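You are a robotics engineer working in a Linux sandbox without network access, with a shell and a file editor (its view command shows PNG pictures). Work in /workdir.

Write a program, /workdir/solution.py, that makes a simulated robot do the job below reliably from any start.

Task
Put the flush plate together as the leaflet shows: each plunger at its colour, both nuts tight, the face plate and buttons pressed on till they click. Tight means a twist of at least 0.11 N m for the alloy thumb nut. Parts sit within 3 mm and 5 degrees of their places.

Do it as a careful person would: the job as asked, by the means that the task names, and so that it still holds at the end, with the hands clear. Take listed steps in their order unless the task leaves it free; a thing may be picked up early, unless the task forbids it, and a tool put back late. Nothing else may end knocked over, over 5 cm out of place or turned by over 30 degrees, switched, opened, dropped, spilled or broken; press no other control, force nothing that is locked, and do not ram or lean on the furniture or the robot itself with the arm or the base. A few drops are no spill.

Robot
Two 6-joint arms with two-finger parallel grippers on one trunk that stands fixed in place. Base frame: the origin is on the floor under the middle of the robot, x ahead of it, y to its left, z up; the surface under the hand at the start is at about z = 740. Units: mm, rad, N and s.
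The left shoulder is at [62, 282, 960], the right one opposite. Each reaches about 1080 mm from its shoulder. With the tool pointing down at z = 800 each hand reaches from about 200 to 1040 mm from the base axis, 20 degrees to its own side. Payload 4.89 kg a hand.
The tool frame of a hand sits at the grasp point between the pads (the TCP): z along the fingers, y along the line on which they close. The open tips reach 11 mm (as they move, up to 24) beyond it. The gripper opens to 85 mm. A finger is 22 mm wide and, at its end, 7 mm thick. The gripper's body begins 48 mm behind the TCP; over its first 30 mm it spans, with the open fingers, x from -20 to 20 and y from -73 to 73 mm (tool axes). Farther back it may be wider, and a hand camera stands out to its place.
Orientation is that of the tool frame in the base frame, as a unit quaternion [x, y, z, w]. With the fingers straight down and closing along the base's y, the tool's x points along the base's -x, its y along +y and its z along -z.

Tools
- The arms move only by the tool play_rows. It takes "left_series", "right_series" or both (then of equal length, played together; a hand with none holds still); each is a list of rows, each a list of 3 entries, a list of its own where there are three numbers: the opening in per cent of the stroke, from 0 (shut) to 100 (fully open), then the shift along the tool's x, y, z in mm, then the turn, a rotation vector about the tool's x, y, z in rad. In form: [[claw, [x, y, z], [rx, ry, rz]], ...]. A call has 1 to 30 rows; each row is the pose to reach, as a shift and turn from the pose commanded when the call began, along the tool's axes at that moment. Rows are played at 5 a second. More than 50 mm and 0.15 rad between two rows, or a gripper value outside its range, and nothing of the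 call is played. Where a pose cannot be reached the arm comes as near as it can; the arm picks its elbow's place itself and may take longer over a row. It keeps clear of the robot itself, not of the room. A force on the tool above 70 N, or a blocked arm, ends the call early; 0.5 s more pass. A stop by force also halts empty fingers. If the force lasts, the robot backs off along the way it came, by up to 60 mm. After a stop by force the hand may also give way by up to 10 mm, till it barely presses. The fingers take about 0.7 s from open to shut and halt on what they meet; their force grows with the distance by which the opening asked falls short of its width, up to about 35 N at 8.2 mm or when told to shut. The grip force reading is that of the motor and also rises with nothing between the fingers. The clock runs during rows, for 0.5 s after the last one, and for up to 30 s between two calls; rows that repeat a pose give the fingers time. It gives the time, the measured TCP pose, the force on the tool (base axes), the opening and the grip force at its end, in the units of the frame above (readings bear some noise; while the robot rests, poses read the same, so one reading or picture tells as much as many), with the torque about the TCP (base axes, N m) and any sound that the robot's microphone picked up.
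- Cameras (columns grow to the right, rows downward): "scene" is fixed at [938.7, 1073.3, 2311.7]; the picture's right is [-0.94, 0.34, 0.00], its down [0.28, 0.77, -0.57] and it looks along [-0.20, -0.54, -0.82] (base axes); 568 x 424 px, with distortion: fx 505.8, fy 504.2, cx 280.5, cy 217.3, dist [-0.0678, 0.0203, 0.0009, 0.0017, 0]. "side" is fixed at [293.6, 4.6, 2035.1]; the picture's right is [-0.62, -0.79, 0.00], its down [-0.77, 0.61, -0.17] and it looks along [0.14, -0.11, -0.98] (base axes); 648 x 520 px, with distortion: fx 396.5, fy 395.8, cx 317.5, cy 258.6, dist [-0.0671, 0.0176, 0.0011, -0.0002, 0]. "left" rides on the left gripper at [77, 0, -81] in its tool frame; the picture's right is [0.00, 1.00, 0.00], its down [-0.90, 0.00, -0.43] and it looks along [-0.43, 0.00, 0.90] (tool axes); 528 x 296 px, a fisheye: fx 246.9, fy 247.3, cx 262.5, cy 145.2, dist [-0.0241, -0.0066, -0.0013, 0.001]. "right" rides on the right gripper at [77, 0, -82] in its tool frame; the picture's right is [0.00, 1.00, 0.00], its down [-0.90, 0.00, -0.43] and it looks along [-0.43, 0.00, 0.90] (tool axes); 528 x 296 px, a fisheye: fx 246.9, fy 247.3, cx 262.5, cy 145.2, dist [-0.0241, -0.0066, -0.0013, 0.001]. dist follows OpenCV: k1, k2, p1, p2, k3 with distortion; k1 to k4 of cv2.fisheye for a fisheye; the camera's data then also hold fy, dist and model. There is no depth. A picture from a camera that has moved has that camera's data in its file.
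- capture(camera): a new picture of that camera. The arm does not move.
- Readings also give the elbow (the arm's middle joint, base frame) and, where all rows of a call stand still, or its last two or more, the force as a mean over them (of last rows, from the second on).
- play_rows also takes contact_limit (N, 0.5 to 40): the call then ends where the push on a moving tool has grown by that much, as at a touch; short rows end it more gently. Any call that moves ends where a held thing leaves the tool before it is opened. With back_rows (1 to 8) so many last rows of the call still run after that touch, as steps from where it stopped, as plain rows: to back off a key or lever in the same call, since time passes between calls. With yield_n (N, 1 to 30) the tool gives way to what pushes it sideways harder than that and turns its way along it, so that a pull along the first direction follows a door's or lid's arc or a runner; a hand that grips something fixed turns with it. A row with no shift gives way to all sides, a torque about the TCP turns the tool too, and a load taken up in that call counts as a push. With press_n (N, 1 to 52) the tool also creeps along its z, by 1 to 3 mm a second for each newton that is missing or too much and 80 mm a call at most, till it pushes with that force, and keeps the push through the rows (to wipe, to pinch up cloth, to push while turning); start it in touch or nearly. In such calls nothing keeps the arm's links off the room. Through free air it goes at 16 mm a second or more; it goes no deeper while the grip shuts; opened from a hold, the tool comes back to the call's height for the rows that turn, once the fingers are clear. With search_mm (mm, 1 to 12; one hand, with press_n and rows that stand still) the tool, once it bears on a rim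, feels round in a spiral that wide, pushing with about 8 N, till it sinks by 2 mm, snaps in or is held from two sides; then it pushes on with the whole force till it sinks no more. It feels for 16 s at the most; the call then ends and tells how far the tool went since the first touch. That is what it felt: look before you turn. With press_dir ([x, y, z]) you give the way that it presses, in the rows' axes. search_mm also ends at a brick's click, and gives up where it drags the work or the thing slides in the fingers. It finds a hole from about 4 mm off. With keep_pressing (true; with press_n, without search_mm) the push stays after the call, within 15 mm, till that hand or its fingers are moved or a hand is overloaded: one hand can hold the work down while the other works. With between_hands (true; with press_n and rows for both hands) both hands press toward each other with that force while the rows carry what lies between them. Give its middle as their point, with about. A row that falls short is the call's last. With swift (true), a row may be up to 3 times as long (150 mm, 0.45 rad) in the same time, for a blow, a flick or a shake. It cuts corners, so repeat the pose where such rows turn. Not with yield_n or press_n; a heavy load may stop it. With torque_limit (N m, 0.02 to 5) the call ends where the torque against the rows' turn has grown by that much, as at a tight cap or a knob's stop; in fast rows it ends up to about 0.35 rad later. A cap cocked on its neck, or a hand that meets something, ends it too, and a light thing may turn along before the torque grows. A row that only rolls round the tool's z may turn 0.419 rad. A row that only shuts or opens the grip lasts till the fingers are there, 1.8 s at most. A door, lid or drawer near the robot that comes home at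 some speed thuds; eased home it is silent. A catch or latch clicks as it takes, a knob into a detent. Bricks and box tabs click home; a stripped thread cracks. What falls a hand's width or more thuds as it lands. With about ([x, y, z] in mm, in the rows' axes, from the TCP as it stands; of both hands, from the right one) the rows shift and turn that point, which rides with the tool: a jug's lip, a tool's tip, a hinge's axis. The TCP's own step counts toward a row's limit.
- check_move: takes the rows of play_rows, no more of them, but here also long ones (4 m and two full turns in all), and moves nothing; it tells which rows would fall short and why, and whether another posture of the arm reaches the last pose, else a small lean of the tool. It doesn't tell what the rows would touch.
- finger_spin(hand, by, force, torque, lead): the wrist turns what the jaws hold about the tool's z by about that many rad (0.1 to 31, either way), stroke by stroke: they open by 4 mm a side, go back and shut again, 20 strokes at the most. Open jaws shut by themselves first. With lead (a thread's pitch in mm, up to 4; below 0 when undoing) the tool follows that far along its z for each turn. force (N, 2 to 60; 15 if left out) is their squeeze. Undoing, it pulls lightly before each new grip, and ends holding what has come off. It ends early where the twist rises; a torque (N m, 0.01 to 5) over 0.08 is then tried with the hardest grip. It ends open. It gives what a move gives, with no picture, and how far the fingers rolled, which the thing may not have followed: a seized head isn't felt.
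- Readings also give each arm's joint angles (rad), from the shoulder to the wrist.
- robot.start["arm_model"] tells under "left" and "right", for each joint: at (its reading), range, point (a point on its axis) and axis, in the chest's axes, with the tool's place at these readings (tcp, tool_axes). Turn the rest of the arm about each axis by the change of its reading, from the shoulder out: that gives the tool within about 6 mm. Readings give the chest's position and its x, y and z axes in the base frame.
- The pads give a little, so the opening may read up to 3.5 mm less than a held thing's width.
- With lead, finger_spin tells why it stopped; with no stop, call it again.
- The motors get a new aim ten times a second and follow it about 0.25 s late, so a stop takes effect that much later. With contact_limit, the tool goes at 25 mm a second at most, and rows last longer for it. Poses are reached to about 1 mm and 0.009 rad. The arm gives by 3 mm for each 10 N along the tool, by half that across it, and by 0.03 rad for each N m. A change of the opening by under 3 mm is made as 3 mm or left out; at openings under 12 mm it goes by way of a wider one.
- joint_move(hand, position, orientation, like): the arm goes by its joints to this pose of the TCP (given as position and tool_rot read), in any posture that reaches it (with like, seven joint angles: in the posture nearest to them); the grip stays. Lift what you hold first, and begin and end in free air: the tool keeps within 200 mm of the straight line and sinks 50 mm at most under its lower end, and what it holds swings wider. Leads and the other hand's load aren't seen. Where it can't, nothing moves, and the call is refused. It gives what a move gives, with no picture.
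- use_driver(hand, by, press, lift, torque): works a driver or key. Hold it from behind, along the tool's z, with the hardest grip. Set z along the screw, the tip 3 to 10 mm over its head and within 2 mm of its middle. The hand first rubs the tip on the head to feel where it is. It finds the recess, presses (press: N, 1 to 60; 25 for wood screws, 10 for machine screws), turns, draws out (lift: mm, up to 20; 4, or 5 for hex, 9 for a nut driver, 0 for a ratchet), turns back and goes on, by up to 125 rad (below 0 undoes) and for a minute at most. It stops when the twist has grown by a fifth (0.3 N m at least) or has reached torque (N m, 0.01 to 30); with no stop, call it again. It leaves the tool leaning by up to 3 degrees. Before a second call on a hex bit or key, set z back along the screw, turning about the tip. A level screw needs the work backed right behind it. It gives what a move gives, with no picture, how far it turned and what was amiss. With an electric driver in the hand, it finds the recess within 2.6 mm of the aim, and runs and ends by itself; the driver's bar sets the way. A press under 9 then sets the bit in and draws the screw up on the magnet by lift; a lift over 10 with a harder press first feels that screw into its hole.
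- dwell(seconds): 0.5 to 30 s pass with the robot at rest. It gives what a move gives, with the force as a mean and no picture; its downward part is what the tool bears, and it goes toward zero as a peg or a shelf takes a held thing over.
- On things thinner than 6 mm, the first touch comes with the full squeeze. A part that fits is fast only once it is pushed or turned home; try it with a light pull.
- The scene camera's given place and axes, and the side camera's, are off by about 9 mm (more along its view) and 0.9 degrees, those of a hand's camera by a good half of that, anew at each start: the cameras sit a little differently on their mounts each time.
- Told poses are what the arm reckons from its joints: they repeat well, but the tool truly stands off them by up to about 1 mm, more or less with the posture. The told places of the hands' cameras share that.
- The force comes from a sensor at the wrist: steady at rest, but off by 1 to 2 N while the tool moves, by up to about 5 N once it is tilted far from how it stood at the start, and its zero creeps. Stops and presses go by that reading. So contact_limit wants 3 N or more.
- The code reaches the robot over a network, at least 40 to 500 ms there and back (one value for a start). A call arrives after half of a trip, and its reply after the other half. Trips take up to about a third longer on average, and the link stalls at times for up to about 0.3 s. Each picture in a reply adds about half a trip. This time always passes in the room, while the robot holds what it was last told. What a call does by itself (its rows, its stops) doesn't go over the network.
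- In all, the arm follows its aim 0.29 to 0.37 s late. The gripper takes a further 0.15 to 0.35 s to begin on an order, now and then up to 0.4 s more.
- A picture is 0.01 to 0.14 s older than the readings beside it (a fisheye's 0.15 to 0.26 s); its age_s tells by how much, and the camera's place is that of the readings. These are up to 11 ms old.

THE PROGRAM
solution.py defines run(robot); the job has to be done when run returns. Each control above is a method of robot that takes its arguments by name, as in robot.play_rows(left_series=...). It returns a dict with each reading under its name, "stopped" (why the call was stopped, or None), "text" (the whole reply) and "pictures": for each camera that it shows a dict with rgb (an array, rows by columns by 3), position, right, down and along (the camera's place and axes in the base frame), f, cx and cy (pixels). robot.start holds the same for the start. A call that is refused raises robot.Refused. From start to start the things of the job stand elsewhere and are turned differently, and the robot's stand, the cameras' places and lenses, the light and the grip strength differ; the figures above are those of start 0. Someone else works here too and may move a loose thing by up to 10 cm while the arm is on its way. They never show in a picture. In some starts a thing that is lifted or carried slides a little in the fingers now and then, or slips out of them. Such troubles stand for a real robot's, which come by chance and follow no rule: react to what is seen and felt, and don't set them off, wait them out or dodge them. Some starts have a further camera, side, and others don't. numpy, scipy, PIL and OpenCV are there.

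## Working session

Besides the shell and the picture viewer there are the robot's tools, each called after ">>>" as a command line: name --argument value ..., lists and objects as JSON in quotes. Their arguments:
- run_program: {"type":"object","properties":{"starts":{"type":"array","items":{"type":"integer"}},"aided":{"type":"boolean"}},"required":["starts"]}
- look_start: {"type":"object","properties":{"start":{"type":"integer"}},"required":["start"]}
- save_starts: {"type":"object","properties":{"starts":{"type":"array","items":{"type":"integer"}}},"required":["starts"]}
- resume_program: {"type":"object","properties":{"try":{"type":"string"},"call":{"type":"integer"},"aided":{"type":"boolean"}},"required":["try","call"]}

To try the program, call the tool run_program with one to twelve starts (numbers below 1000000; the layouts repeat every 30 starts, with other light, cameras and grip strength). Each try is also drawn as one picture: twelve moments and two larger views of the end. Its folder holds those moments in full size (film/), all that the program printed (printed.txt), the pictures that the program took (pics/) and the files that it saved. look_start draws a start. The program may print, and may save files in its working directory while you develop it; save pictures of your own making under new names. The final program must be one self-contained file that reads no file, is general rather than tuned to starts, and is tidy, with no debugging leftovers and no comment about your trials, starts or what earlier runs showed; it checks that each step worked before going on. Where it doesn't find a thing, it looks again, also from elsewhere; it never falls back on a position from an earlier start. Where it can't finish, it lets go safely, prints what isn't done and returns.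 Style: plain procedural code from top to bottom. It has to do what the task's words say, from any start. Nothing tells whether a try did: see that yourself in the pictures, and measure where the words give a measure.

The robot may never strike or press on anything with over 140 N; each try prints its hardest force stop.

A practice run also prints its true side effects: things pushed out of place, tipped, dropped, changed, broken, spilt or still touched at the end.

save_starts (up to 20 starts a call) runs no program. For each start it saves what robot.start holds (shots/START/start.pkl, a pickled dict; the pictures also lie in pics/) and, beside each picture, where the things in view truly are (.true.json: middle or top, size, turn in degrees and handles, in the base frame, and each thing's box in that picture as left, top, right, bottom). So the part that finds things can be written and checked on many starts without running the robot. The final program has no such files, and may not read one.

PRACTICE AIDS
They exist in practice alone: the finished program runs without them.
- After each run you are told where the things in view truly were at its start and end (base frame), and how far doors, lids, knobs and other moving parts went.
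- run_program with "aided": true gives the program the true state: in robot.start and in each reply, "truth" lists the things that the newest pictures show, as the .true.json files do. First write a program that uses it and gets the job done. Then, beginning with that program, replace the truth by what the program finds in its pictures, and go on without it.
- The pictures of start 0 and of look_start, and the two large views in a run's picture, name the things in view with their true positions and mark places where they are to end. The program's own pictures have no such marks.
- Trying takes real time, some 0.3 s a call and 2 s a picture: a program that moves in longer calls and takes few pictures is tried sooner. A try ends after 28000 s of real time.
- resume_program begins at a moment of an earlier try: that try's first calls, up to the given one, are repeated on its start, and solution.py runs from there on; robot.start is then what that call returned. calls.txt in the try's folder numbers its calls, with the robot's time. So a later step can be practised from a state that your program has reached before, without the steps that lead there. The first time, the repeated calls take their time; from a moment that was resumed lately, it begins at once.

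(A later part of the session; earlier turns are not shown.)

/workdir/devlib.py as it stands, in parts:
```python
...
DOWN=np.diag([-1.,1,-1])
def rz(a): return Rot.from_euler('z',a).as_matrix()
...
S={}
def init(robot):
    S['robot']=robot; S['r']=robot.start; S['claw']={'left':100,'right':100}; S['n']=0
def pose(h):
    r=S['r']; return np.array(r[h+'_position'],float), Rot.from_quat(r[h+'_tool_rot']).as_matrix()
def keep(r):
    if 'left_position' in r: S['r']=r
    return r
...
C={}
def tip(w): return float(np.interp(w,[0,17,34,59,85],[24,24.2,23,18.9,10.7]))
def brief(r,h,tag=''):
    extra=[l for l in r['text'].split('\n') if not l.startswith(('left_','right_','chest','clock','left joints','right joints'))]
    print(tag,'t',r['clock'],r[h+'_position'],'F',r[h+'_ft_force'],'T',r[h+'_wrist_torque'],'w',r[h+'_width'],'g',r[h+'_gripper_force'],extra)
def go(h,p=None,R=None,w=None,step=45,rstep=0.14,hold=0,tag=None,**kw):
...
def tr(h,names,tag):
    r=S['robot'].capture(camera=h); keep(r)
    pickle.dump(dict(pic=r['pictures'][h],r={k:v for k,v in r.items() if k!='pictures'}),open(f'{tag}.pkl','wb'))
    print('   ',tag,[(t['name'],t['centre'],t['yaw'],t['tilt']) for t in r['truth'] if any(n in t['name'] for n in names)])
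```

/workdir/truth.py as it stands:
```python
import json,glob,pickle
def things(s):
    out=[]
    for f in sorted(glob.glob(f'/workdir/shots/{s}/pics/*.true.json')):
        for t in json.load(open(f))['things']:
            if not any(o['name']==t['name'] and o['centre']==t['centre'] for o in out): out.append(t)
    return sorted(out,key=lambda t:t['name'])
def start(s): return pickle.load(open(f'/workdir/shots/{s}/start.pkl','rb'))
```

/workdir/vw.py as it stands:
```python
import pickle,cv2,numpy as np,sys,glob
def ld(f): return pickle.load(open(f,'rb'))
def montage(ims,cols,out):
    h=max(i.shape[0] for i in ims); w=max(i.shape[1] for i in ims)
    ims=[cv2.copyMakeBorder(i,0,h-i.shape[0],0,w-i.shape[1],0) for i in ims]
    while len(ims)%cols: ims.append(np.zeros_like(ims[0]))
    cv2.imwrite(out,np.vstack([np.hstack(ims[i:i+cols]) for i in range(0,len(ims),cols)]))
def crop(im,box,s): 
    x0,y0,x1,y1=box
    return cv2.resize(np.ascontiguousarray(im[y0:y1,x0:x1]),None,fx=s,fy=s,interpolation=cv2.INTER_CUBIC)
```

View /workdir/v/a.png

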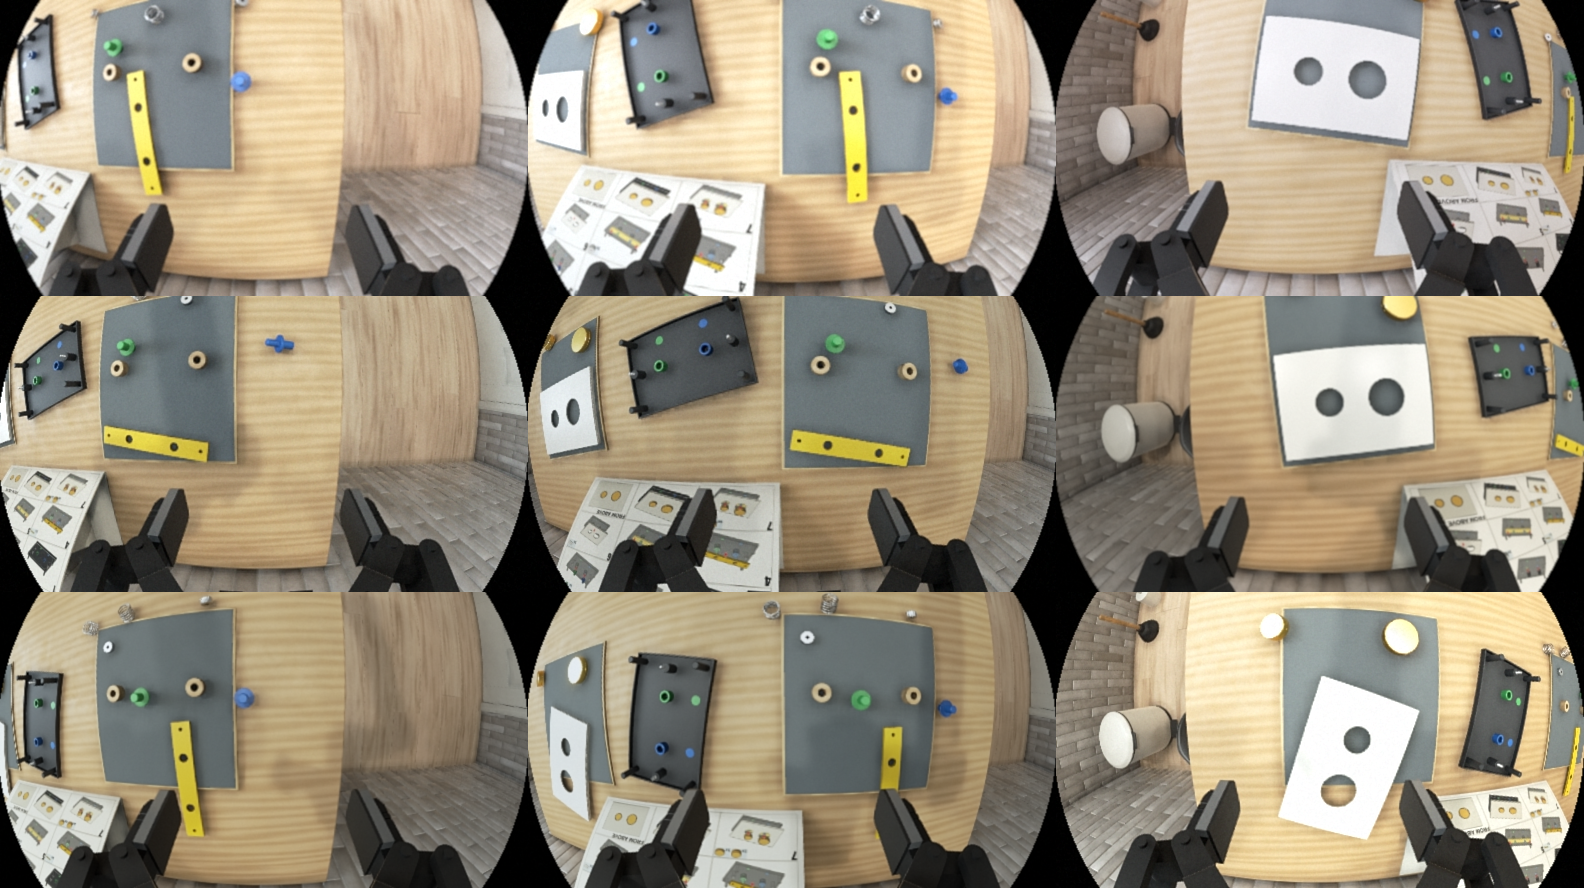

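View /workdir/v/close63.png

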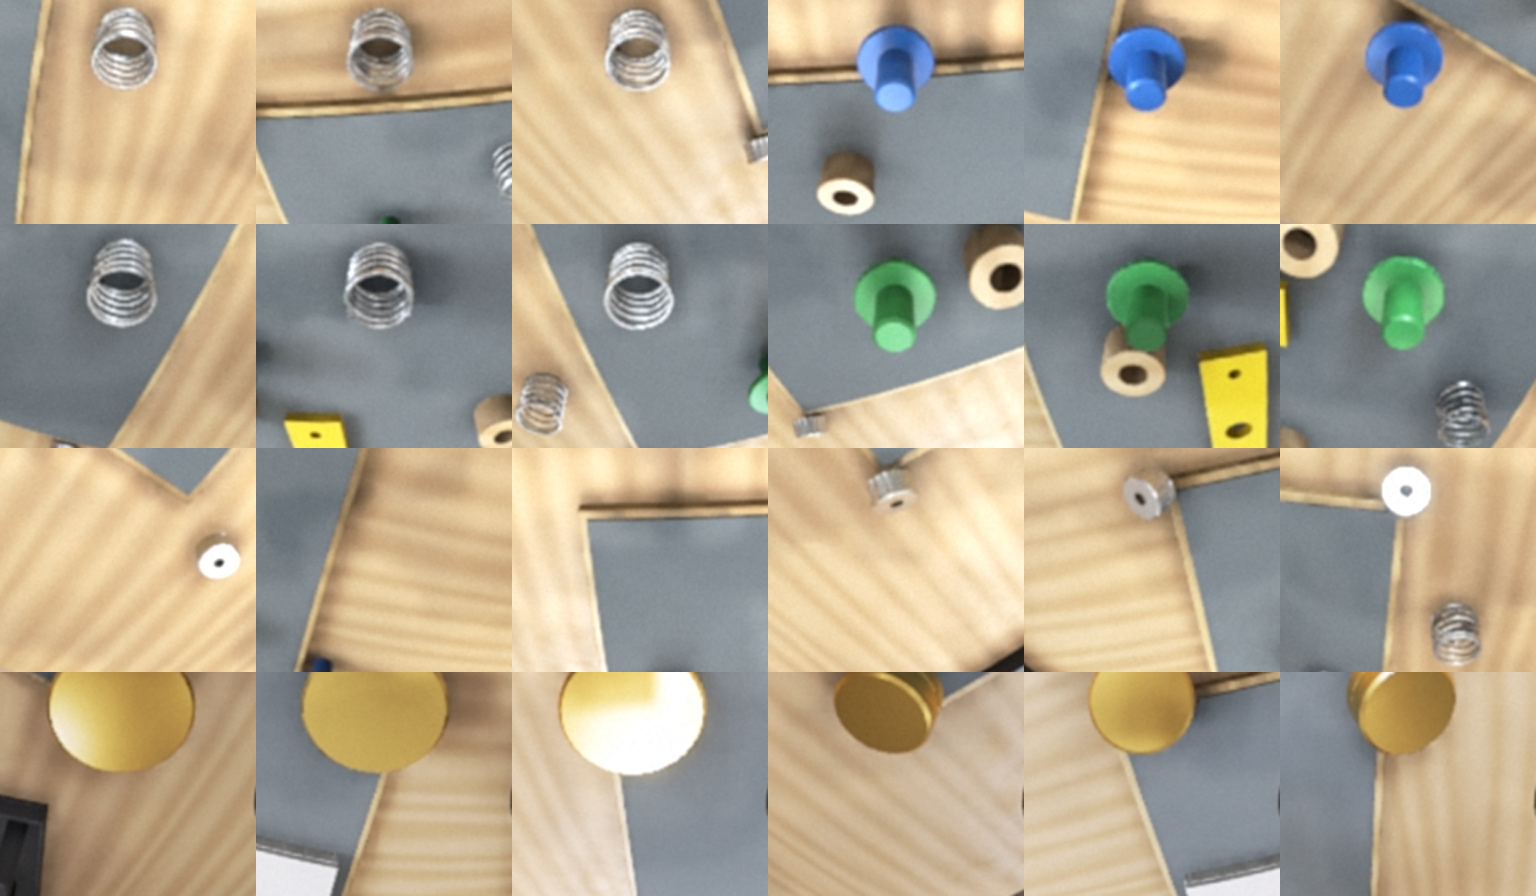

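View /workdir/v/close76.png

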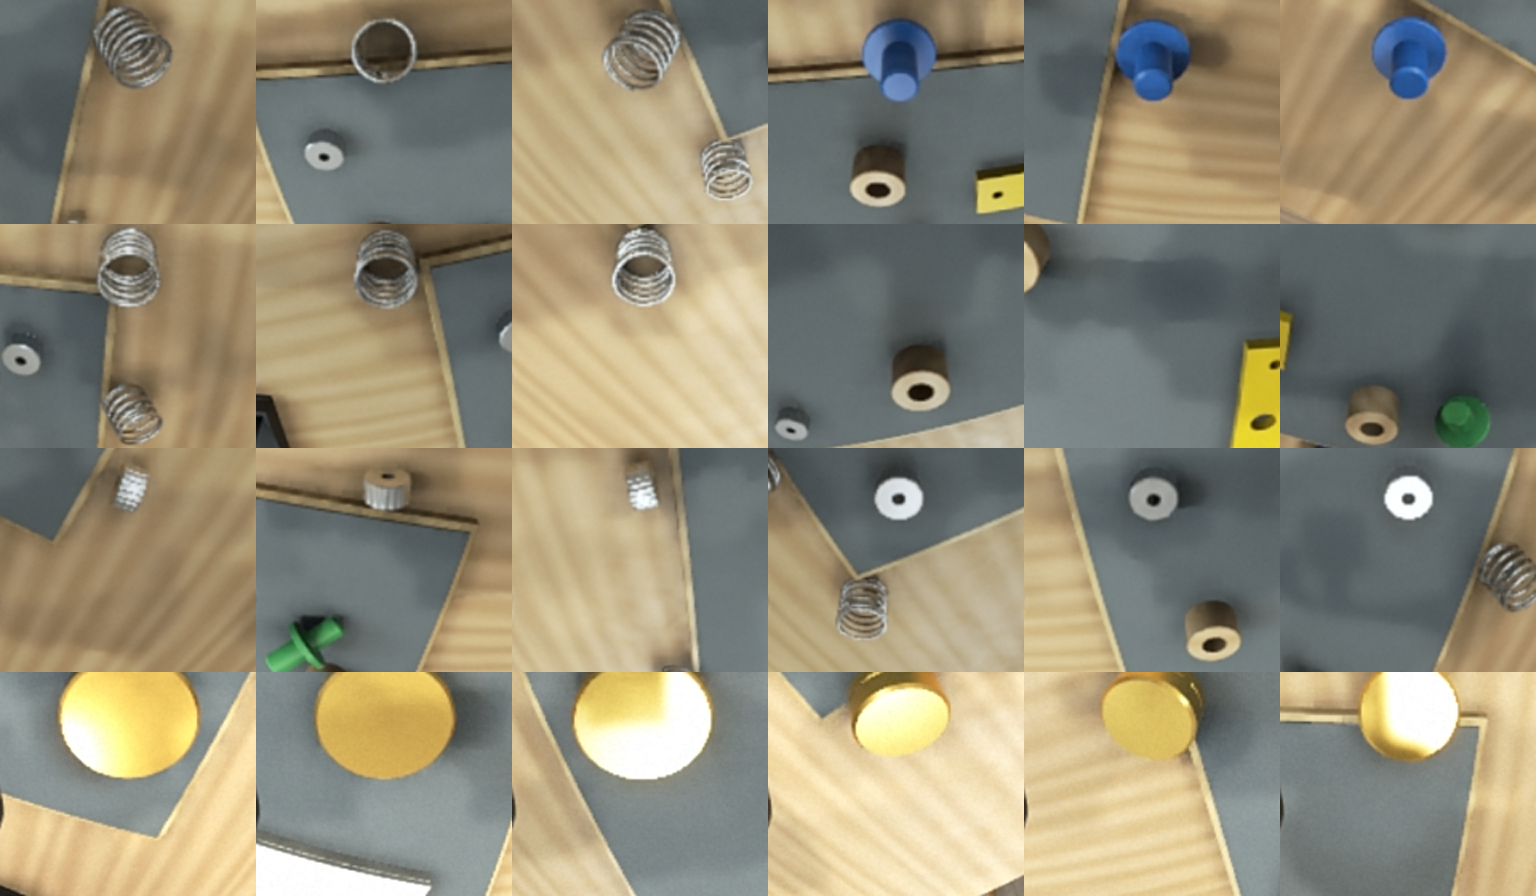

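```bash
cd /workdir && tail -5 runs/008_start28/calls.txt | cut -c1-200; cat explore4.py; python3 -c "
from truth import *
for t in things(28): print(t['name'],t['centre'],t['yaw'],t['tilt'])"; ls runs/009_start76 | head; cat runs/009_start76/printed.txt | tail -30
```

```text
80 204.6 s capture
81 271.5 s finger_spin
82 271.7 s capture
83 272.9 s play_rows
84 272.9 s capture
YAW=2.8455
def FP(h,x,y,z): return np.array([756.2,-58.8,739.5] if h=='left' else [756.64,-59.37,739.8])+rz(YAW)@[x,y,z]
RF=rz(YAW-np.pi)@DOWN
def pick(h,c,z,R,wopen,wshut,tag):
    go(h,[c[0],c[1],z+70],R,w=wopen)
    go(h,[c[0],c[1],z+15]); go(h,[c[0],c[1],z],step=5,contact_limit=5)
    go(h,w=wshut,hold=1,tag=tag+' grip'); tr(h,[tag],tag+'_grip')
    go(h,[c[0],c[1],870],tag='lift')
def run_old(robot):
    init(robot); h='left'
    for i,(c,zb,sx) in enumerate([((502,371),740,-1),((625,290),749,1)]):
        pick(h,c,zb+10+23.3,DOWN,45,0 if i else 22,'spring')
        go(h,FP(h,45*sx,0,130),RF); go(h,FP(h,45*sx,0,6+33.3+25),hold=1); tr(h,['spring'],f'spring{i}_over')
        go(h,FP(h,45*sx,0,6+33.3-3),step=3,contact_limit=4,tag='down')
        go(h,w=38,hold=1,tag='open'); go(h,FP(h,45*sx,0,130)); tr(h,['spring','frame'],f'spring{i}_done')
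    for i,(c,zb,sx) in enumerate([((725,382),749,-1),((724.5,233),749,1)]):
        pick(h,c,zb+27+24.2,DOWN,32,0,'plunger')
        go(h,FP(h,45*sx,0,130),RF); go(h,FP(h,45*sx,0,51.2+38),hold=1); tr(h,['plunger'],f'plunger{i}_over')
        go(h,FP(h,45*sx,0,51.2+11-3),step=3,contact_limit=4,tag='down')
        go(h,w=26,hold=1,tag='open'); go(h,FP(h,45*sx,0,130)); tr(h,['plunger','spring','frame'],f'plunger{i}_done')
    pick(h,(866.6,271),749+1.5+23.1,rz(-1.13)@DOWN,50,0,'bar')
    go(h,FP(h,0,0,130),RF); go(h,FP(h,0,0,24.6+63),hold=1); tr(h,['bar'],'bar_over')
    go(h,FP(h,0,0,24.6+35-3),step=3,contact_limit=5,tag='down')
    go(h,w=44,hold=1,tag='open'); go(h,FP(h,0,0,130)); tr(h,['plunger','bar','frame'],'bar_done')
    for i,(c,zb,sx) in enumerate([((658,360),749,-1),((615.5,186.4),749,1)]):
        pick(h,c,zb+2.5+24,DOWN,36,0,'nut')
        go(h,FP(h,92*sx,0,130),RF); go(h,FP(h,92*sx,0,26.5+62),hold=1); tr(h,['nut'],f'nut{i}_over')
        go(h,FP(h,92*sx,0,26.5+43),step=2,contact_limit=4,tag='down'); tr(h,['nut'],f'nut{i}_on')
        for k in range(4):
            r=keep(robot.finger_spin(hand=h,by=31 if k else 6.3,force=20,torque=0.16,lead=0.8)); brief(r,h,'spin')
            tr(h,['nut','frame'],f'nut{i}_spin{k}')
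            if r['stopped']: break
        C[h]=pose(h); S['claw'][h]=r[h+'_width']/0.85
        go(h,FP(h,92*sx,0,130)); tr(h,['nut','frame'],f'nut{i}_done')
    go(h,[600,300,1000],DOWN)
alloy thumb nut [658.0, 360.0, 754.0] -17.0 0
alloy thumb nut [616.0, 186.0, 754.0] -45.0 0
blue plunger [725.0, 382.0, 772.0] -155.0 2
face plate [793.0, -347.0, 755.0] -84.0 0
flush plate fittings board [744.0, -352.0, 744.0] -84.0 0
flush plate parts board [765.0, 300.0, 755.0] -91.0 0
green plunger [725.0, 233.0, 772.0] 4.0 2
large flush button [556.0, -193.0, 750.0] 135.0 0
mounting frame [756.0, -59.0, 767.0] 163.0 0
retaining bar [867.0, 271.0, 753.0] -65.0 0
return spring [502.0, 371.0, 753.0] -102.0 0
return spring [625.0, 290.0, 762.0] 43.0 0
small flush button [640.0, -471.0, 759.0] 5.0 0
calls.txt
data.pkl
film
film.png
pics
printed.txt
solution.py
high_left -0.352 0.363 537 [-0.363, 0.101, 0.0, 1.709, 1.571, 1.66, -0.353] 4.5 [-0.4 -0.2 -0. ]
low_left 0.11 -0.114 469 [0.113, 0.152, 0.0, 1.922, 1.812, 1.541, 0.11] 14.0 [-0.5 -0.1  0.3]
cal_left -1.908 -0.396 760 [0.394, 1.049, 0.0, 0.752, 1.799, 1.573, -1.908] 26.6 [-0.3 -0.   0.3]
retaining bar 1 -1.203 0.078 753 [-0.079, 0.986, 0.0, 0.796, 1.777, 1.571, -1.204] 44.0 [-0.4  0.3  0.5]
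return spring 2 1.896 -0.076 469 [0.075, 0.443, 0.0, 1.922, 2.363, 1.567, 1.895] 49.5 [-0.2  0.1  0.1]
blue plunger 3 -1.902 0.237 602 [-0.237, 0.689, 0.0, 1.487, 2.18, 1.567, -1.902] 57.3 [-0.5  0.2  0.4]
return spring 4 1.902 -0.228 512 [0.227, 0.52, 0.0, 1.791, 2.309, 1.569, 1.901] 65.4 [-0.6  0.   0.6]
green plunger 5 -1.902 0.001 607 [-0.002, 0.7, 0.0, 1.47, 2.168, 1.569, -1.902] 73.1 [-0.6  0.   0.3]
alloy thumb nut 7 1.9 0.191 443 [-0.192, 0.394, 0.0, 2.0, 2.391, 1.571, 1.897] 80.5 [-0.5 -0.2  0.4]
alloy thumb nut 9 -1.899 -0.128 535 [0.127, 0.564, 0.0, 1.716, 2.279, 1.571, -1.901] 88.0 [-0.5 -0.1 -0.1]
high_right 0.208 -0.213 537 [-0.215, 0.096, 0.0, 1.712, 1.553, 1.627, -0.209] 98.7 [-0.5  0.3 -0. ]
cal_right -1.909 0.331 729 [0.33, 0.951, 0.0, 0.942, 1.892, 1.571, 1.908] 110.0 [-0.4  0.6 -0.4]
face plate 6 -1.196 -0.081 724 [-0.082, 0.899, 0.0, 0.962, 1.864, 1.566, 1.194] 128.3 [-0.1 -0.5  0.2]
large flush button 8 1.897 0.032 523 [0.031, 0.541, 0.0, 1.754, 2.293, 1.573, -1.897] 133.6 [-0.2  0.3  0.6]
small flush button 10 -1.9 -0.303 494 [-0.305, 0.489, 0.0, 1.845, 2.332, 1.573, 1.897] 141.2 [-0.1 -0.2  0.1]
```

```bash
cd /workdir && cat > explore6.py <<'E'
YAW=2.8455
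def FP(h,x,y,z): return np.array([756.2,-58.8,739.5] if h=='left' else [756.64,-59.37,739.8])+rz(YAW)@[x,y,z]
RF=rz(YAW-np.pi)@DOWN
def pick(h,c,z,R,wopen,wshut,tag):
    go(h,[c[0],c[1],z+70],R,w=wopen)
    go(h,[c[0],c[1],z+15],hold=1); tr(h,[tag],tag+'_pre'); go(h,[c[0],c[1],z],step=5,contact_limit=5)
    go(h,w=wshut,hold=1,tag=tag+' grip'); tr(h,[tag],tag+'_grip')
    go(h,[c[0],c[1],870],tag='lift'); tr(h,[tag],tag+'_lift')
def run(robot):
    init(robot); h='left'; S['claw'][h]=40
    sx=-1
    pick(h,(615.5,186.4),749+2.5+24,DOWN,36,0,'nut')
    go(h,FP(h,92*sx,0,130),RF); go(h,FP(h,92*sx,0,26.5+62),hold=1); tr(h,['nut'],f'nut_over')
    go(h,FP(h,92*sx,0,26.5+43),step=2,contact_limit=4,tag='down')
    for k in range(5):
        r=keep(robot.finger_spin(hand=h,by=31,force=20,torque=0.16,lead=0.8)); brief(r,h,'spin')
        if r['stopped'] or 'stopped' in r['text']: break
    C[h]=pose(h); S['claw'][h]=r[h+'_width']/0.85
    go(h,FP(h,92*sx,0,130)); tr(h,['nut','frame'],f'nut_done')
    go(h,[500,400,1000],DOWN)
    h='right'; S['claw'][h]=100
    yp=np.radians(-84); c=np.array([793,-347])+4.45*np.array([np.cos(yp),np.sin(yp)])
    pick(h,c,749+2+21.5,rz(yp+np.pi/2)@DOWN,52,0,'face')
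    RP=rz(YAW-1.5*np.pi)@DOWN
    go(h,FP(h,4.45,0,130),RP); go(h,FP(h,4.45,0,23.5+65),hold=1); tr(h,['face'],'plate_over')
    go(h,FP(h,4.45,0,23.5+45),step=2,contact_limit=4,tag='down'); tr(h,['face','frame'],'plate_on')
    for k in range(8):
        r=go(h,C[h][0]-[0,0,1.5],hold=2,tag='press')
        if abs(r[h+'_ft_force'][2])>32: break
    tr(h,['face','frame'],'plate_pressed')
    go(h,w=51,hold=1,tag='open'); go(h,FP(h,4.45,0,130)); tr(h,['face','frame'],'plate_done')
E
cat devlib.py explore6.py > solution.py; grep -n "def run" solution.py
```

```text
74:def run(robot):
```

>>> resume_program --try "008_start28" --call 83 --aided true

```text
start 28: the program ran to its end; ended at 345 s after 41 calls; force stops 0; side effects: none; picture: runs/010_start28/film.png
truly, at the start (base frame, mm): mounting frame middle [756.0, -59.0, 767.0], turned 163.0 degrees; retaining bar middle [867.0, 271.0, 753.0], turned -65.0 degrees; return spring middle [502.0, 371.0, 753.0], turned -102.0 degrees; blue plunger middle [725.0, 382.0, 772.0], turned -155.0 degrees; return spring middle [625.0, 290.0, 762.0], turned 43.0 degrees; green plunger middle [725.0, 233.0, 772.0], turned 4.0 degrees; face plate middle [793.0, -347.0, 755.0], turned -84.0 degrees; alloy thumb nut middle [658.0, 360.0, 754.0], turned -17.0 degrees; large flush button middle [556.0, -193.0, 750.0], turned 135.0 degrees; alloy thumb nut middle [616.0, 186.0, 754.0], turned -45.0 degrees; small flush button middle [640.0, -471.0, 759.0], turned 5.0 degrees; flush plate fittings board middle [744.0, -352.0, 744.0], turned -84.0 degrees; flush plate parts board middle [765.0, 300.0, 755.0], turned -91.0 degrees
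truly, at the end (base frame, mm): mounting frame middle [757.0, -64.0, 767.0], turned 160.0 degrees; retaining bar middle [757.0, -64.0, 779.0], turned -20.0 degrees; return spring middle [800.0, -80.0, 757.0], turned -123.0 degrees; blue plunger middle [799.0, -80.0, 773.0], turned -178.0 degrees; return spring middle [715.0, -49.0, 757.0], turned 23.0 degrees; green plunger middle [715.0, -49.0, 773.0], turned -15.0 degrees; face plate middle [757.0, -59.0, 800.0], turned 163.0 degrees; alloy thumb nut middle [671.0, -34.0, 788.0], turned -47.0 degrees; large flush button middle [556.0, -193.0, 750.0], turned 135.0 degrees; alloy thumb nut middle [843.0, -57.0, 749.0], turned 163.0 degrees; small flush button middle [640.0, -471.0, 759.0], turned 5.0 degrees; flush plate leaflet middle [1043.0, -10.0, 873.0], turned -90.0 degrees; flush plate fittings board middle [744.0, -352.0, 744.0], turned -84.0 degrees; flush plate parts board middle [765.0, 300.0, 755.0], turned -91.0 degrees
0], -45.0, 0)]
    nut_over [('alloy thumb nut', [668.0, -31.0, 788.0], -45.0, 0), ('alloy thumb nut', [833.0, -70.0, 807.0], -61.0, 0)]
down t 287.8 [831.2, -69.4, 809.5] F [-0.8, -0.3, 1.9] T [0.04, -0.08, 0.01] w 19.6 g 40.6 []
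spin t 308.1 [830.2, -68.7, 806.1] F [-0.6, -0.6, 0.1] T [0.11, -0.07, 0.01] w 0.0 g 32.8 ['fingers rolled: 2.793', 'strokes: 2', 'stopped: the grip shut on nothing']
    nut_done [('mounting frame', [757.0, -65.0, 767.0], 160.0, 0), ('alloy thumb nut', [670.0, -34.0, 788.0], -47.0, 0), ('alloy thumb nut', [843.0, -57.0, 749.0], 163.0, 180)]
    face_pre [('face plate', [793.0, -347.0, 755.0], -84.0, 0)]
face grip t 320.6 [793.6, -350.9, 772.8] F [-0.4, -0.1, 0.4] T [-0.18, -0.15, -0.04] w 37.6 g 40.3 []
    face_grip [('face plate', [793.0, -347.0, 755.0], -84.0, 0)]
lift t 322.2 [792.9, -351.1, 869.5] F [0.1, 0.1, -2.3] T [-0.01, -0.02, -0.02] w 37.6 g 39.9 []
    face_lift [('face plate', [793.0, -347.0, 852.0], -84.0, 0)]
    plate_over [('face plate', [756.0, -60.0, 810.0], 163.0, 0)]
down t 329.8 [752.4, -58.1, 817.9] F [-0.6, -0.2, 0.5] T [0.14, 0.04, 0.03] w 37.6 g 39.7 ["stopped in row 9 (right hand): the force on the tool changed by as much as was asked; the commanded pose now lies on the row's line, as far along as the tool got"]
    plate_on [('mounting frame', [757.0, -65.0, 767.0], 160.0, 0), ('face plate', [756.0, -60.0, 800.0], 163.0, 0)]
press t 331.3 [752.5, -58.1, 817.9] F [-0.7, 0.3, 3.3] T [-0.07, -0.07, 0.15] w 37.6 g 40.7 []
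press t 332.6 [752.7, -58.0, 817.9] F [0.0, -0.4, 5.4] T [0.31, 0.22, -0.06] w 37.6 g 40.9 []
press t 333.9 [752.6, -57.9, 817.9] F [0.8, -1.2, 7.4] T [-0.13, -0.14, -0.16] w 37.6 g 40.0 []
press t 335.3 [752.8, -57.6, 817.9] F [-1.0, -0.4, 9.4] T [-0.27, -0.18, -0.15] w 37.6 g 40.5 []
press t 336.6 [752.8, -57.6, 817.9] F [-1.0, 0.7, 14.6] T [0.06, 0.07, 0.22] w 37.6 g 40.1 []
press t 338.0 [752.8, -57.6, 817.9] F [-0.2, -0.4, 15.3] T [0.06, 0.01, -0.16] w 37.6 g 40.5 []
press t 339.3 [752.8, -57.6, 817.8] F [-1.1, -0.2, 18.3] T [-0.38, -0.24, 0.03] w 37.6 g 40.5 []
press t 340.6 [752.9, -57.6, 817.8] F [-2.8, -0.8, 22.3] T [0.27, 0.26, 0.08] w 37.6 g 40.7 []
    plate_pressed [('mounting frame', [757.0, -64.0, 767.0], 160.0, 0), ('face plate', [757.0, -59.0, 800.0], 163.0, 0)]
open t 343.6 [752.9, -57.6, 817.9] F [-0.4, 0.3, 0.2] T [-0.06, -0.06, 0.02] w 51.6 g 0.1 []
    plate_done [('mounting frame', [757.0, -64.0, 767.0], 160.0, 0), ('face plate', [757.0, -59.0, 800.0], 163.0, 0)]
```

```bash
cd /workdir && cat runs/010_start28/calls.txt | tail -42 | tr '\n' ';'; cat > /tmp/m3.py <<'E'
import sys; sys.path.insert(0,'/workdir')
from vw import *
R='runs/010_start28/'
montage([ld(R+n+'.pkl')['pic']['rgb'][...,::-1] for n in ('nut_done','face_pre','face_grip','face_lift','plate_over','plate_done')],3,'v/a.png')
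E
python3 /tmp/m3.py
```

```text
83 272.9 s play_rows;84 274.9 s play_rows;85 276.2 s play_rows;86 276.3 s capture;87 277.7 s play_rows;88 279.5 s play_rows;89 279.6 s capture;90 280.9 s play_rows;91 281.1 s capture;92 283.8 s play_rows;93 284.9 s play_rows;94 285.0 s capture;95 287.8 s play_rows;96 308.1 s finger_spin;97 309.2 s play_rows;98 309.4 s capture;99 313.3 s play_rows;100 315.1 s play_rows;101 316.6 s play_rows;102 316.7 s capture;103 318.3 s play_rows;104 320.6 s play_rows;105 320.8 s capture;106 322.2 s play_rows;107 322.3 s capture;108 326.1 s play_rows;109 327.2 s play_rows;110 327.3 s capture;111 329.8 s play_rows;112 329.9 s capture;113 331.3 s play_rows;114 332.6 s play_rows;115 333.9 s play_rows;116 335.3 s play_rows;117 336.6 s play_rows;118 338.0 s play_rows;119 339.3 s play_rows;120 340.6 s play_rows;121 340.7 s capture;122 343.6 s play_rows;123 344.7 s play_rows;124 344.8 s capture;
```

View /workdir/v/a.png

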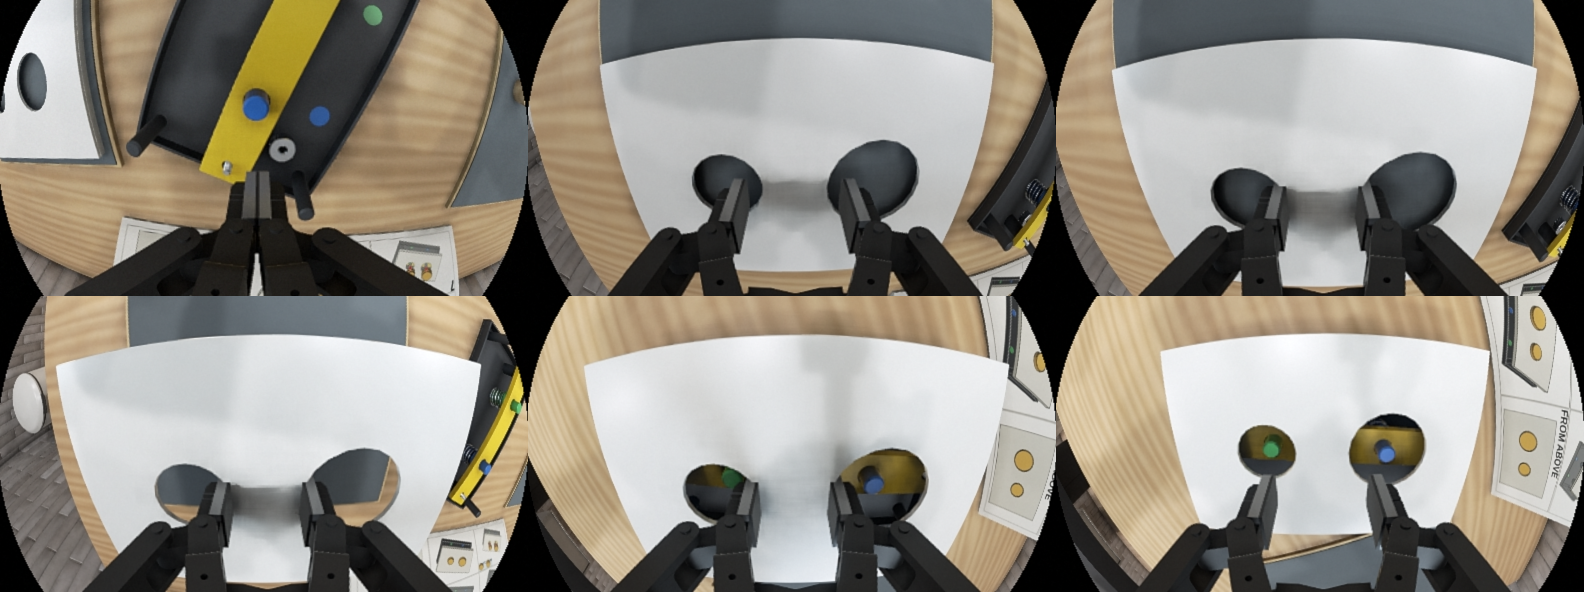

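```bash
cd /workdir && ls /tmp/cal28.pkl; cat > explore7.py <<'E'
YAW=np.radians(159.9)
def FP(h,x,y,z): return np.array([757.3,-64.5,739.8])+rz(YAW)@[x,y,z]
def pick(h,c,z,R,wopen,wshut,tag):
    go(h,[c[0],c[1],z+110],R,w=wopen)
    go(h,[c[0],c[1],z+15],hold=1); go(h,[c[0],c[1],z],step=5,contact_limit=5)
    go(h,w=wshut,hold=1,tag=tag+' grip'); tr(h,[tag],tag+'_grip')
    go(h,[c[0],c[1],880])
def run(robot):
    init(robot); h='right'; S['claw'][h]=0
    RP=rz(YAW-1.5*np.pi)@DOWN
    go(h,FP(h,3.9,0,130),RP); go(h,FP(h,3.9,0,23.5+65),hold=1); tr(h,['face'],'plate_over')
    go(h,FP(h,3.9,0,23.5+45),step=2,contact_limit=4,tag='down'); tr(h,['face','frame'],'plate_on')
    for k in range(10):
        r=go(h,C[h][0]-[0,0,2.5],hold=2,tag='press')
        if abs(r[h+'_ft_force'][2])>32: break
    tr(h,['face','frame'],'plate_pressed')
    go(h,C[h][0]+[0,0,2.5*(k+1)],tag='relax')
    go(h,w=46,hold=1,tag='open'); go(h,FP(h,3.9,0,130)); tr(h,['face','frame'],'plate_done')
    RB=rz(YAW-np.pi)@DOWN
    for nm,c,zb,sx,d in (('large',(556,-193),740,-1,58),('small',(640,-471),749,1,42)):
        dz=10+tip(d)
        pick(h,c,zb+dz,DOWN,d+16,0,nm)
        go(h,FP(h,45*sx,0,140),RB); go(h,FP(h,45*sx,0,dz+72),hold=1); tr(h,[nm],nm+'_over')
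        go(h,FP(h,45*sx,0,dz+45),step=2,contact_limit=4,tag='down'); tr(h,[nm,'plunger'],nm+'_on')
        go(h,w=d+10,hold=1,tag='open'); go(h,FP(h,45*sx,0,115)); go(h,w=0,hold=1); tr(h,[nm,'plunger'],nm+'_free')
        go(h,FP(h,45*sx,0,24+60),step=2,contact_limit=4,tag='touch')
        for k in range(12):
            r=go(h,C[h][0]-[0,0,2.5],hold=2,tag='press')
            if abs(r[h+'_ft_force'][2])>32: break
        tr(h,[nm,'plunger','face'],nm+'_pressed')
        go(h,FP(h,45*sx,0,140)); tr(h,[nm,'plunger','face'],nm+'_done')
E
cat devlib.py explore7.py > solution.py
```

```text
/tmp/cal28.pkl
```

>>> resume_program --try "010_start28" --call 106 --aided true

```text
start 28: the program ran to its end; ended at 419 s after 73 calls; force stops 0; side effects: none; picture: runs/011_start28/film.png
truly, at the start (base frame, mm): mounting frame middle [756.0, -59.0, 767.0], turned 163.0 degrees; retaining bar middle [867.0, 271.0, 753.0], turned -65.0 degrees; return spring middle [502.0, 371.0, 753.0], turned -102.0 degrees; blue plunger middle [725.0, 382.0, 772.0], turned -155.0 degrees; return spring middle [625.0, 290.0, 762.0], turned 43.0 degrees; green plunger middle [725.0, 233.0, 772.0], turned 4.0 degrees; face plate middle [793.0, -347.0, 755.0], turned -84.0 degrees; alloy thumb nut middle [658.0, 360.0, 754.0], turned -17.0 degrees; large flush button middle [556.0, -193.0, 750.0], turned 135.0 degrees; alloy thumb nut middle [616.0, 186.0, 754.0], turned -45.0 degrees; small flush button middle [640.0, -471.0, 759.0], turned 5.0 degrees; flush plate fittings board middle [744.0, -352.0, 744.0], turned -84.0 degrees; flush plate parts board middle [765.0, 300.0, 755.0], turned -91.0 degrees
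truly, at the end (base frame, mm): mounting frame middle [757.0, -65.0, 767.0], turned 160.0 degrees; retaining bar middle [756.0, -65.0, 779.0], turned -21.0 degrees; return spring middle [800.0, -81.0, 757.0], turned -123.0 degrees; blue plunger middle [799.0, -81.0, 773.0], turned -178.0 degrees; return spring middle [715.0, -50.0, 757.0], turned 23.0 degrees; green plunger middle [715.0, -49.0, 773.0], turned -16.0 degrees; face plate middle [757.0, -65.0, 793.0], turned 160.0 degrees; alloy thumb nut middle [670.0, -34.0, 788.0], turned -48.0 degrees; large flush button middle [799.0, -81.0, 799.0], turned 114.0 degrees; alloy thumb nut middle [843.0, -59.0, 749.0], turned 163.0 degrees; small flush button middle [715.0, -49.0, 798.0], turned -14.0 degrees; flush plate leaflet middle [1043.0, -10.0, 873.0], turned -90.0 degrees; flush plate fittings board middle [744.0, -352.0, 744.0], turned -84.0 degrees; flush plate parts board middle [765.0, 300.0, 755.0], turned -91.0 degrees
60.0, 0), ('large flush button', [799.0, -81.0, 799.0], 114.0, 0)]
small grip t 391.4 [639.9, -470.6, 782.2] F [-0.6, 0.2, 0.1] T [-0.01, -0.1, 0.01] w 41.6 g 40.6 []
    small_grip [('small flush button', [640.0, -470.0, 759.0], 5.0, 0)]
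    small_over [('small flush button', [715.0, -48.0, 821.0], -15.0, 0)]
down t 399.1 [714.6, -48.4, 832.4] F [-0.3, -0.1, 1.3] T [0.02, -0.05, 0.0] w 41.6 g 41.1 ["stopped in row 8 (right hand): the force on the tool changed by as much as was asked; the commanded pose now lies on the row's line, as far along as the tool got"]
    small_on [('blue plunger', [799.0, -81.0, 773.0], -178.0, 0), ('green plunger', [714.0, -50.0, 773.0], -16.0, 0), ('small flush button', [715.0, -48.0, 809.0], -15.0, 0)]
open t 400.8 [714.6, -48.4, 832.4] F [-0.1, -0.1, 0.5] T [0.03, -0.03, 0.01] w 52.4 g 0.0 []
    small_free [('blue plunger', [799.0, -81.0, 773.0], -178.0, 0), ('green plunger', [714.0, -49.0, 773.0], -16.0, 0), ('small flush button', [714.0, -49.0, 799.0], -14.0, 0)]
touch t 407.0 [715.6, -49.4, 833.9] F [-0.3, 0.2, 1.4] T [0.02, -0.04, -0.02] w 0.0 g 27.4 ["stopped in row 14 (right hand): the force on the tool changed by as much as was asked; the commanded pose now lies on the row's line, as far along as the tool got"]
press t 408.3 [715.8, -49.3, 833.6] F [-0.3, 0.2, 6.3] T [-0.03, 0.04, -0.02] w 0.0 g 31.2 []
press t 409.6 [715.6, -49.0, 832.6] F [-0.2, -1.2, 8.8] T [-0.01, -0.02, 0.0] w 0.0 g 30.9 ['heard: snap']
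press t 411.0 [716.0, -49.0, 832.5] F [-2.1, -0.9, 12.8] T [-0.04, 0.04, -0.01] w 0.0 g 30.9 []
press t 412.3 [715.7, -49.1, 832.4] F [-1.0, -0.7, 18.2] T [0.03, 0.04, -0.03] w 0.0 g 30.9 []
press t 413.6 [716.1, -49.0, 832.4] F [-2.2, -1.2, 22.1] T [-0.01, 0.09, -0.01] w 0.0 g 31.1 []
press t 415.0 [716.0, -48.9, 832.3] F [-2.8, -1.2, 27.7] T [-0.03, 0.15, -0.01] w 0.0 g 31.3 []
press t 416.3 [716.1, -48.8, 832.3] F [-3.5, -1.6, 31.7] T [-0.04, 0.19, -0.01] w 0.0 g 31.0 []
press t 417.6 [716.4, -48.6, 832.2] F [-5.1, -2.4, 37.7] T [-0.05, 0.25, 0.0] w 0.0 g 31.2 []
    small_pressed [('blue plunger', [799.0, -81.0, 773.0], -178.0, 0), ('green plunger', [715.0, -49.0, 772.0], -16.0, 1), ('face plate', [757.0, -65.0, 793.0], 160.0, 0), ('small flush button', [715.0, -49.0, 798.0], -14.0, 1)]
    small_done [('blue plunger', [799.0, -81.0, 773.0], -178.0, 0), ('green plunger', [715.0, -49.0, 773.0], -16.0, 0), ('face plate', [757.0, -65.0, 793.0], 160.0, 0), ('small flush button', [715.0, -49.0, 798.0], -14.0, 0)]
```

```bash
cd /workdir && sed 's/stopped in row.*/STOPPED/' runs/011_start28/printed.txt | head -60 | cut -c1-250; cat > /tmp/m3.py <<'E'
import sys; sys.path.insert(0,'/workdir')
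from vw import *
R='runs/011_start28/'
montage([ld(R+n+'.pkl')['pic']['rgb'][...,::-1] for n in ('plate_over','plate_done','large_grip','large_over','large_on','large_free','large_done','small_grip','small_over','small_on','small_free','small_done')],3,'v/a.png')
E
python3 /tmp/m3.py
```

```text
    plate_over [('face plate', [756.0, -66.0, 811.0], 161.0, 0)]
down t 329.9 [753.4, -63.1, 813.6] F [-0.1, -0.1, -1.9] T [0.01, -0.02, 0.03] w 37.6 g 40.3 ["STOPPED
    plate_on [('mounting frame', [757.0, -65.0, 767.0], 160.0, 0), ('face plate', [757.0, -65.0, 796.0], 161.0, 0)]
press t 331.4 [753.7, -63.2, 812.1] F [-0.2, -0.1, 0.7] T [-0.07, -0.22, 0.0] w 37.6 g 40.6 []
press t 332.7 [753.9, -63.1, 812.0] F [-1.4, 0.1, 5.8] T [-0.02, -0.13, -0.03] w 37.6 g 40.3 []
press t 334.1 [753.6, -63.3, 812.0] F [1.6, 2.1, 8.1] T [-0.12, 0.05, -0.05] w 37.6 g 40.2 []
press t 335.4 [754.1, -63.0, 811.9] F [-2.0, -2.2, 15.4] T [-0.15, 0.03, 0.04] w 37.6 g 39.8 []
press t 336.7 [754.0, -62.9, 811.8] F [-0.2, -0.3, 18.5] T [-0.14, 0.1, -0.02] w 37.6 g 40.3 []
press t 338.0 [753.8, -63.0, 810.8] F [-5.5, -0.3, 24.5] T [-0.2, 0.31, -0.01] w 37.6 g 40.2 ['heard: snap']
press t 339.3 [753.8, -63.0, 810.8] F [-6.4, -0.7, 28.4] T [-0.12, 0.32, 0.01] w 37.6 g 40.8 []
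press t 340.6 [753.9, -63.0, 810.7] F [-7.5, -1.2, 31.5] T [-0.05, 0.08, 0.03] w 37.6 g 40.4 []
press t 342.0 [754.0, -63.0, 810.7] F [-8.3, -1.6, 36.5] T [-0.06, 0.13, 0.02] w 37.6 g 40.6 []
    plate_pressed [('mounting frame', [757.0, -65.0, 767.0], 160.0, 0), ('face plate', [757.0, -65.0, 793.0], 161.0, 0)]
relax t 343.1 [752.5, -63.7, 811.5] F [-0.2, 0.3, -5.1] T [-0.02, -0.01, 0.01] w 37.6 g 40.3 []
open t 344.7 [753.0, -63.5, 814.0] F [0.0, -0.3, -0.2] T [0.06, -0.01, -0.01] w 46.4 g 0.0 []
    plate_done [('mounting frame', [756.0, -65.0, 767.0], 160.0, 0), ('face plate', [756.0, -65.0, 793.0], 160.0, 0)]
large grip t 354.7 [555.2, -192.3, 769.5] F [-0.2, 0.1, 1.0] T [-0.02, -0.03, 0.03] w 58.0 g 41.0 []
    large_grip [('large flush button', [556.0, -192.0, 750.0], 135.0, 0)]
    large_over [('large flush button', [800.0, -81.0, 821.0], 115.0, 0)]
down t 361.9 [799.5, -80.5, 829.1] F [-0.2, 0.3, 1.0] T [-0.02, -0.07, 0.02] w 58.0 g 40.8 ["STOPPED
    large_on [('blue plunger', [798.0, -81.0, 773.0], -178.0, 0), ('green plunger', [714.0, -50.0, 773.0], -16.0, 0), ('large flush button', [801.0, -81.0, 809.0], 115.0, 0)]
open t 363.6 [799.5, -80.5, 829.1] F [-0.3, 0.0, 0.5] T [0.03, -0.06, 0.02] w 68.4 g 0.0 []
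    large_free [('blue plunger', [798.0, -81.0, 773.0], -178.0, 0), ('green plunger', [714.0, -50.0, 773.0], -16.0, 0), ('large flush button', [801.0, -81.0, 806.0], 115.0, 6)]
touch t 369.4 [799.7, -80.7, 842.1] F [-0.1, 0.5, 1.5] T [-0.08, -0.05, 0.01] w 0.0 g 33.1 ["STOPPED
press t 370.8 [799.7, -80.6, 842.1] F [-1.1, 0.1, 4.5] T [-0.07, -0.08, 0.01] w 0.0 g 30.7 []
press t 372.1 [799.7, -80.6, 842.0] F [-2.3, -0.7, 10.0] T [-0.11, -0.04, -0.03] w 0.0 g 30.7 []
press t 373.4 [799.7, -80.5, 841.9] F [-3.6, -1.0, 13.8] T [-0.16, -0.1, -0.04] w 0.0 g 30.8 []
press t 374.8 [799.7, -80.4, 841.8] F [-4.9, -1.0, 18.9] T [-0.15, -0.13, -0.04] w 0.0 g 30.6 []
press t 376.1 [799.9, -80.3, 841.8] F [-6.5, -1.7, 22.8] T [-0.21, -0.14, -0.07] w 0.0 g 31.2 []
press t 377.4 [799.8, -80.2, 841.7] F [-5.9, -2.2, 27.3] T [-0.27, -0.18, -0.09] w 0.0 g 30.5 []
press t 378.8 [799.9, -79.8, 841.9] F [-7.3, -2.8, 31.4] T [-0.26, -0.19, -0.11] w 0.0 g 30.5 []
press t 380.1 [800.0, -79.7, 841.8] F [-8.1, -3.0, 34.4] T [-0.26, -0.19, -0.1] w 0.0 g 30.7 []
    large_pressed [('blue plunger', [799.0, -81.0, 773.0], -178.0, 0), ('green plunger', [714.0, -50.0, 773.0], -16.0, 0), ('face plate', [757.0, -65.0, 793.0], 160.0, 0), ('large flush button', [802.0, -80.0, 806.0], 114.0, 5)]
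    large_done [('blue plunger', [799.0, -81.0, 773.0], -178.0, 0), ('green plunger', [714.0, -50.0, 773.0], -16.0, 0), ('face plate', [757.0, -65.0, 793.0], 160.0, 0), ('large flush button', [799.0, -81.0, 799.0], 114.0, 0)]
small grip t 391.4 [639.9, -470.6, 782.2] F [-0.6, 0.2, 0.1] T [-0.01, -0.1, 0.01] w 41.6 g 40.6 []
    small_grip [('small flush button', [640.0, -470.0, 759.0], 5.0, 0)]
    small_over [('small flush button', [715.0, -48.0, 821.0], -15.0, 0)]
down t 399.1 [714.6, -48.4, 832.4] F [-0.3, -0.1, 1.3] T [0.02, -0.05, 0.0] w 41.6 g 41.1 ["STOPPED
    small_on [('blue plunger', [799.0, -81.0, 773.0], -178.0, 0), ('green plunger', [714.0, -50.0, 773.0], -16.0, 0), ('small flush button', [715.0, -48.0, 809.0], -15.0, 0)]
open t 400.8 [714.6, -48.4, 832.4] F [-0.1, -0.1, 0.5] T [0.03, -0.03, 0.01] w 52.4 g 0.0 []
    small_free [('blue plunger', [799.0, -81.0, 773.0], -178.0, 0), ('green plunger', [714.0, -49.0, 773.0], -16.0, 0), ('small flush button', [714.0, -49.0, 799.0], -14.0, 0)]
touch t 407.0 [715.6, -49.4, 833.9] F [-0.3, 0.2, 1.4] T [0.02, -0.04, -0.02] w 0.0 g 27.4 ["STOPPED
press t 408.3 [715.8, -49.3, 833.6] F [-0.3, 0.2, 6.3] T [-0.03, 0.04, -0.02] w 0.0 g 31.2 []
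press t 409.6 [715.6, -49.0, 832.6] F [-0.2, -1.2, 8.8] T [-0.01, -0.02, 0.0] w 0.0 g 30.9 ['heard: snap']
press t 411.0 [716.0, -49.0, 832.5] F [-2.1, -0.9, 12.8] T [-0.04, 0.04, -0.01] w 0.0 g 30.9 []
press t 412.3 [715.7, -49.1, 832.4] F [-1.0, -0.7, 18.2] T [0.03, 0.04, -0.03] w 0.0 g 30.9 []
press t 413.6 [716.1, -49.0, 832.4] F [-2.2, -1.2, 22.1] T [-0.01, 0.09, -0.01] w 0.0 g 31.1 []
press t 415.0 [716.0, -48.9, 832.3] F [-2.8, -1.2, 27.7] T [-0.03, 0.15, -0.01] w 0.0 g 31.3 []
press t 416.3 [716.1, -48.8, 832.3] F [-3.5, -1.6, 31.7] T [-0.04, 0.19, -0.01] w 0.0 g 31.0 []
press t 417.6 [716.4, -48.6, 832.2] F [-5.1, -2.4, 37.7] T [-0.05, 0.25, 0.0] w 0.0 g 31.2 []
    small_pressed [('blue plunger', [799.0, -81.0, 773.0], -178.0, 0), ('green plunger', [715.0, -49.0, 772.0], -16.0, 1), ('face plate', [757.0, -65.0, 793.0], 160.0, 0), ('small flush button', [715.0, -49.0, 798.0], -14.0, 1)]
    small_done [('blue plunger', [799.0, -81.0, 773.0], -178.0, 0), ('green plunger', [715.0, -49.0, 773.0], -16.0, 0), ('face plate', [757.0, -65.0, 793.0], 160.0, 0), ('small flush button', [715.0, -49.0, 798.0], -14.0, 0)]
```

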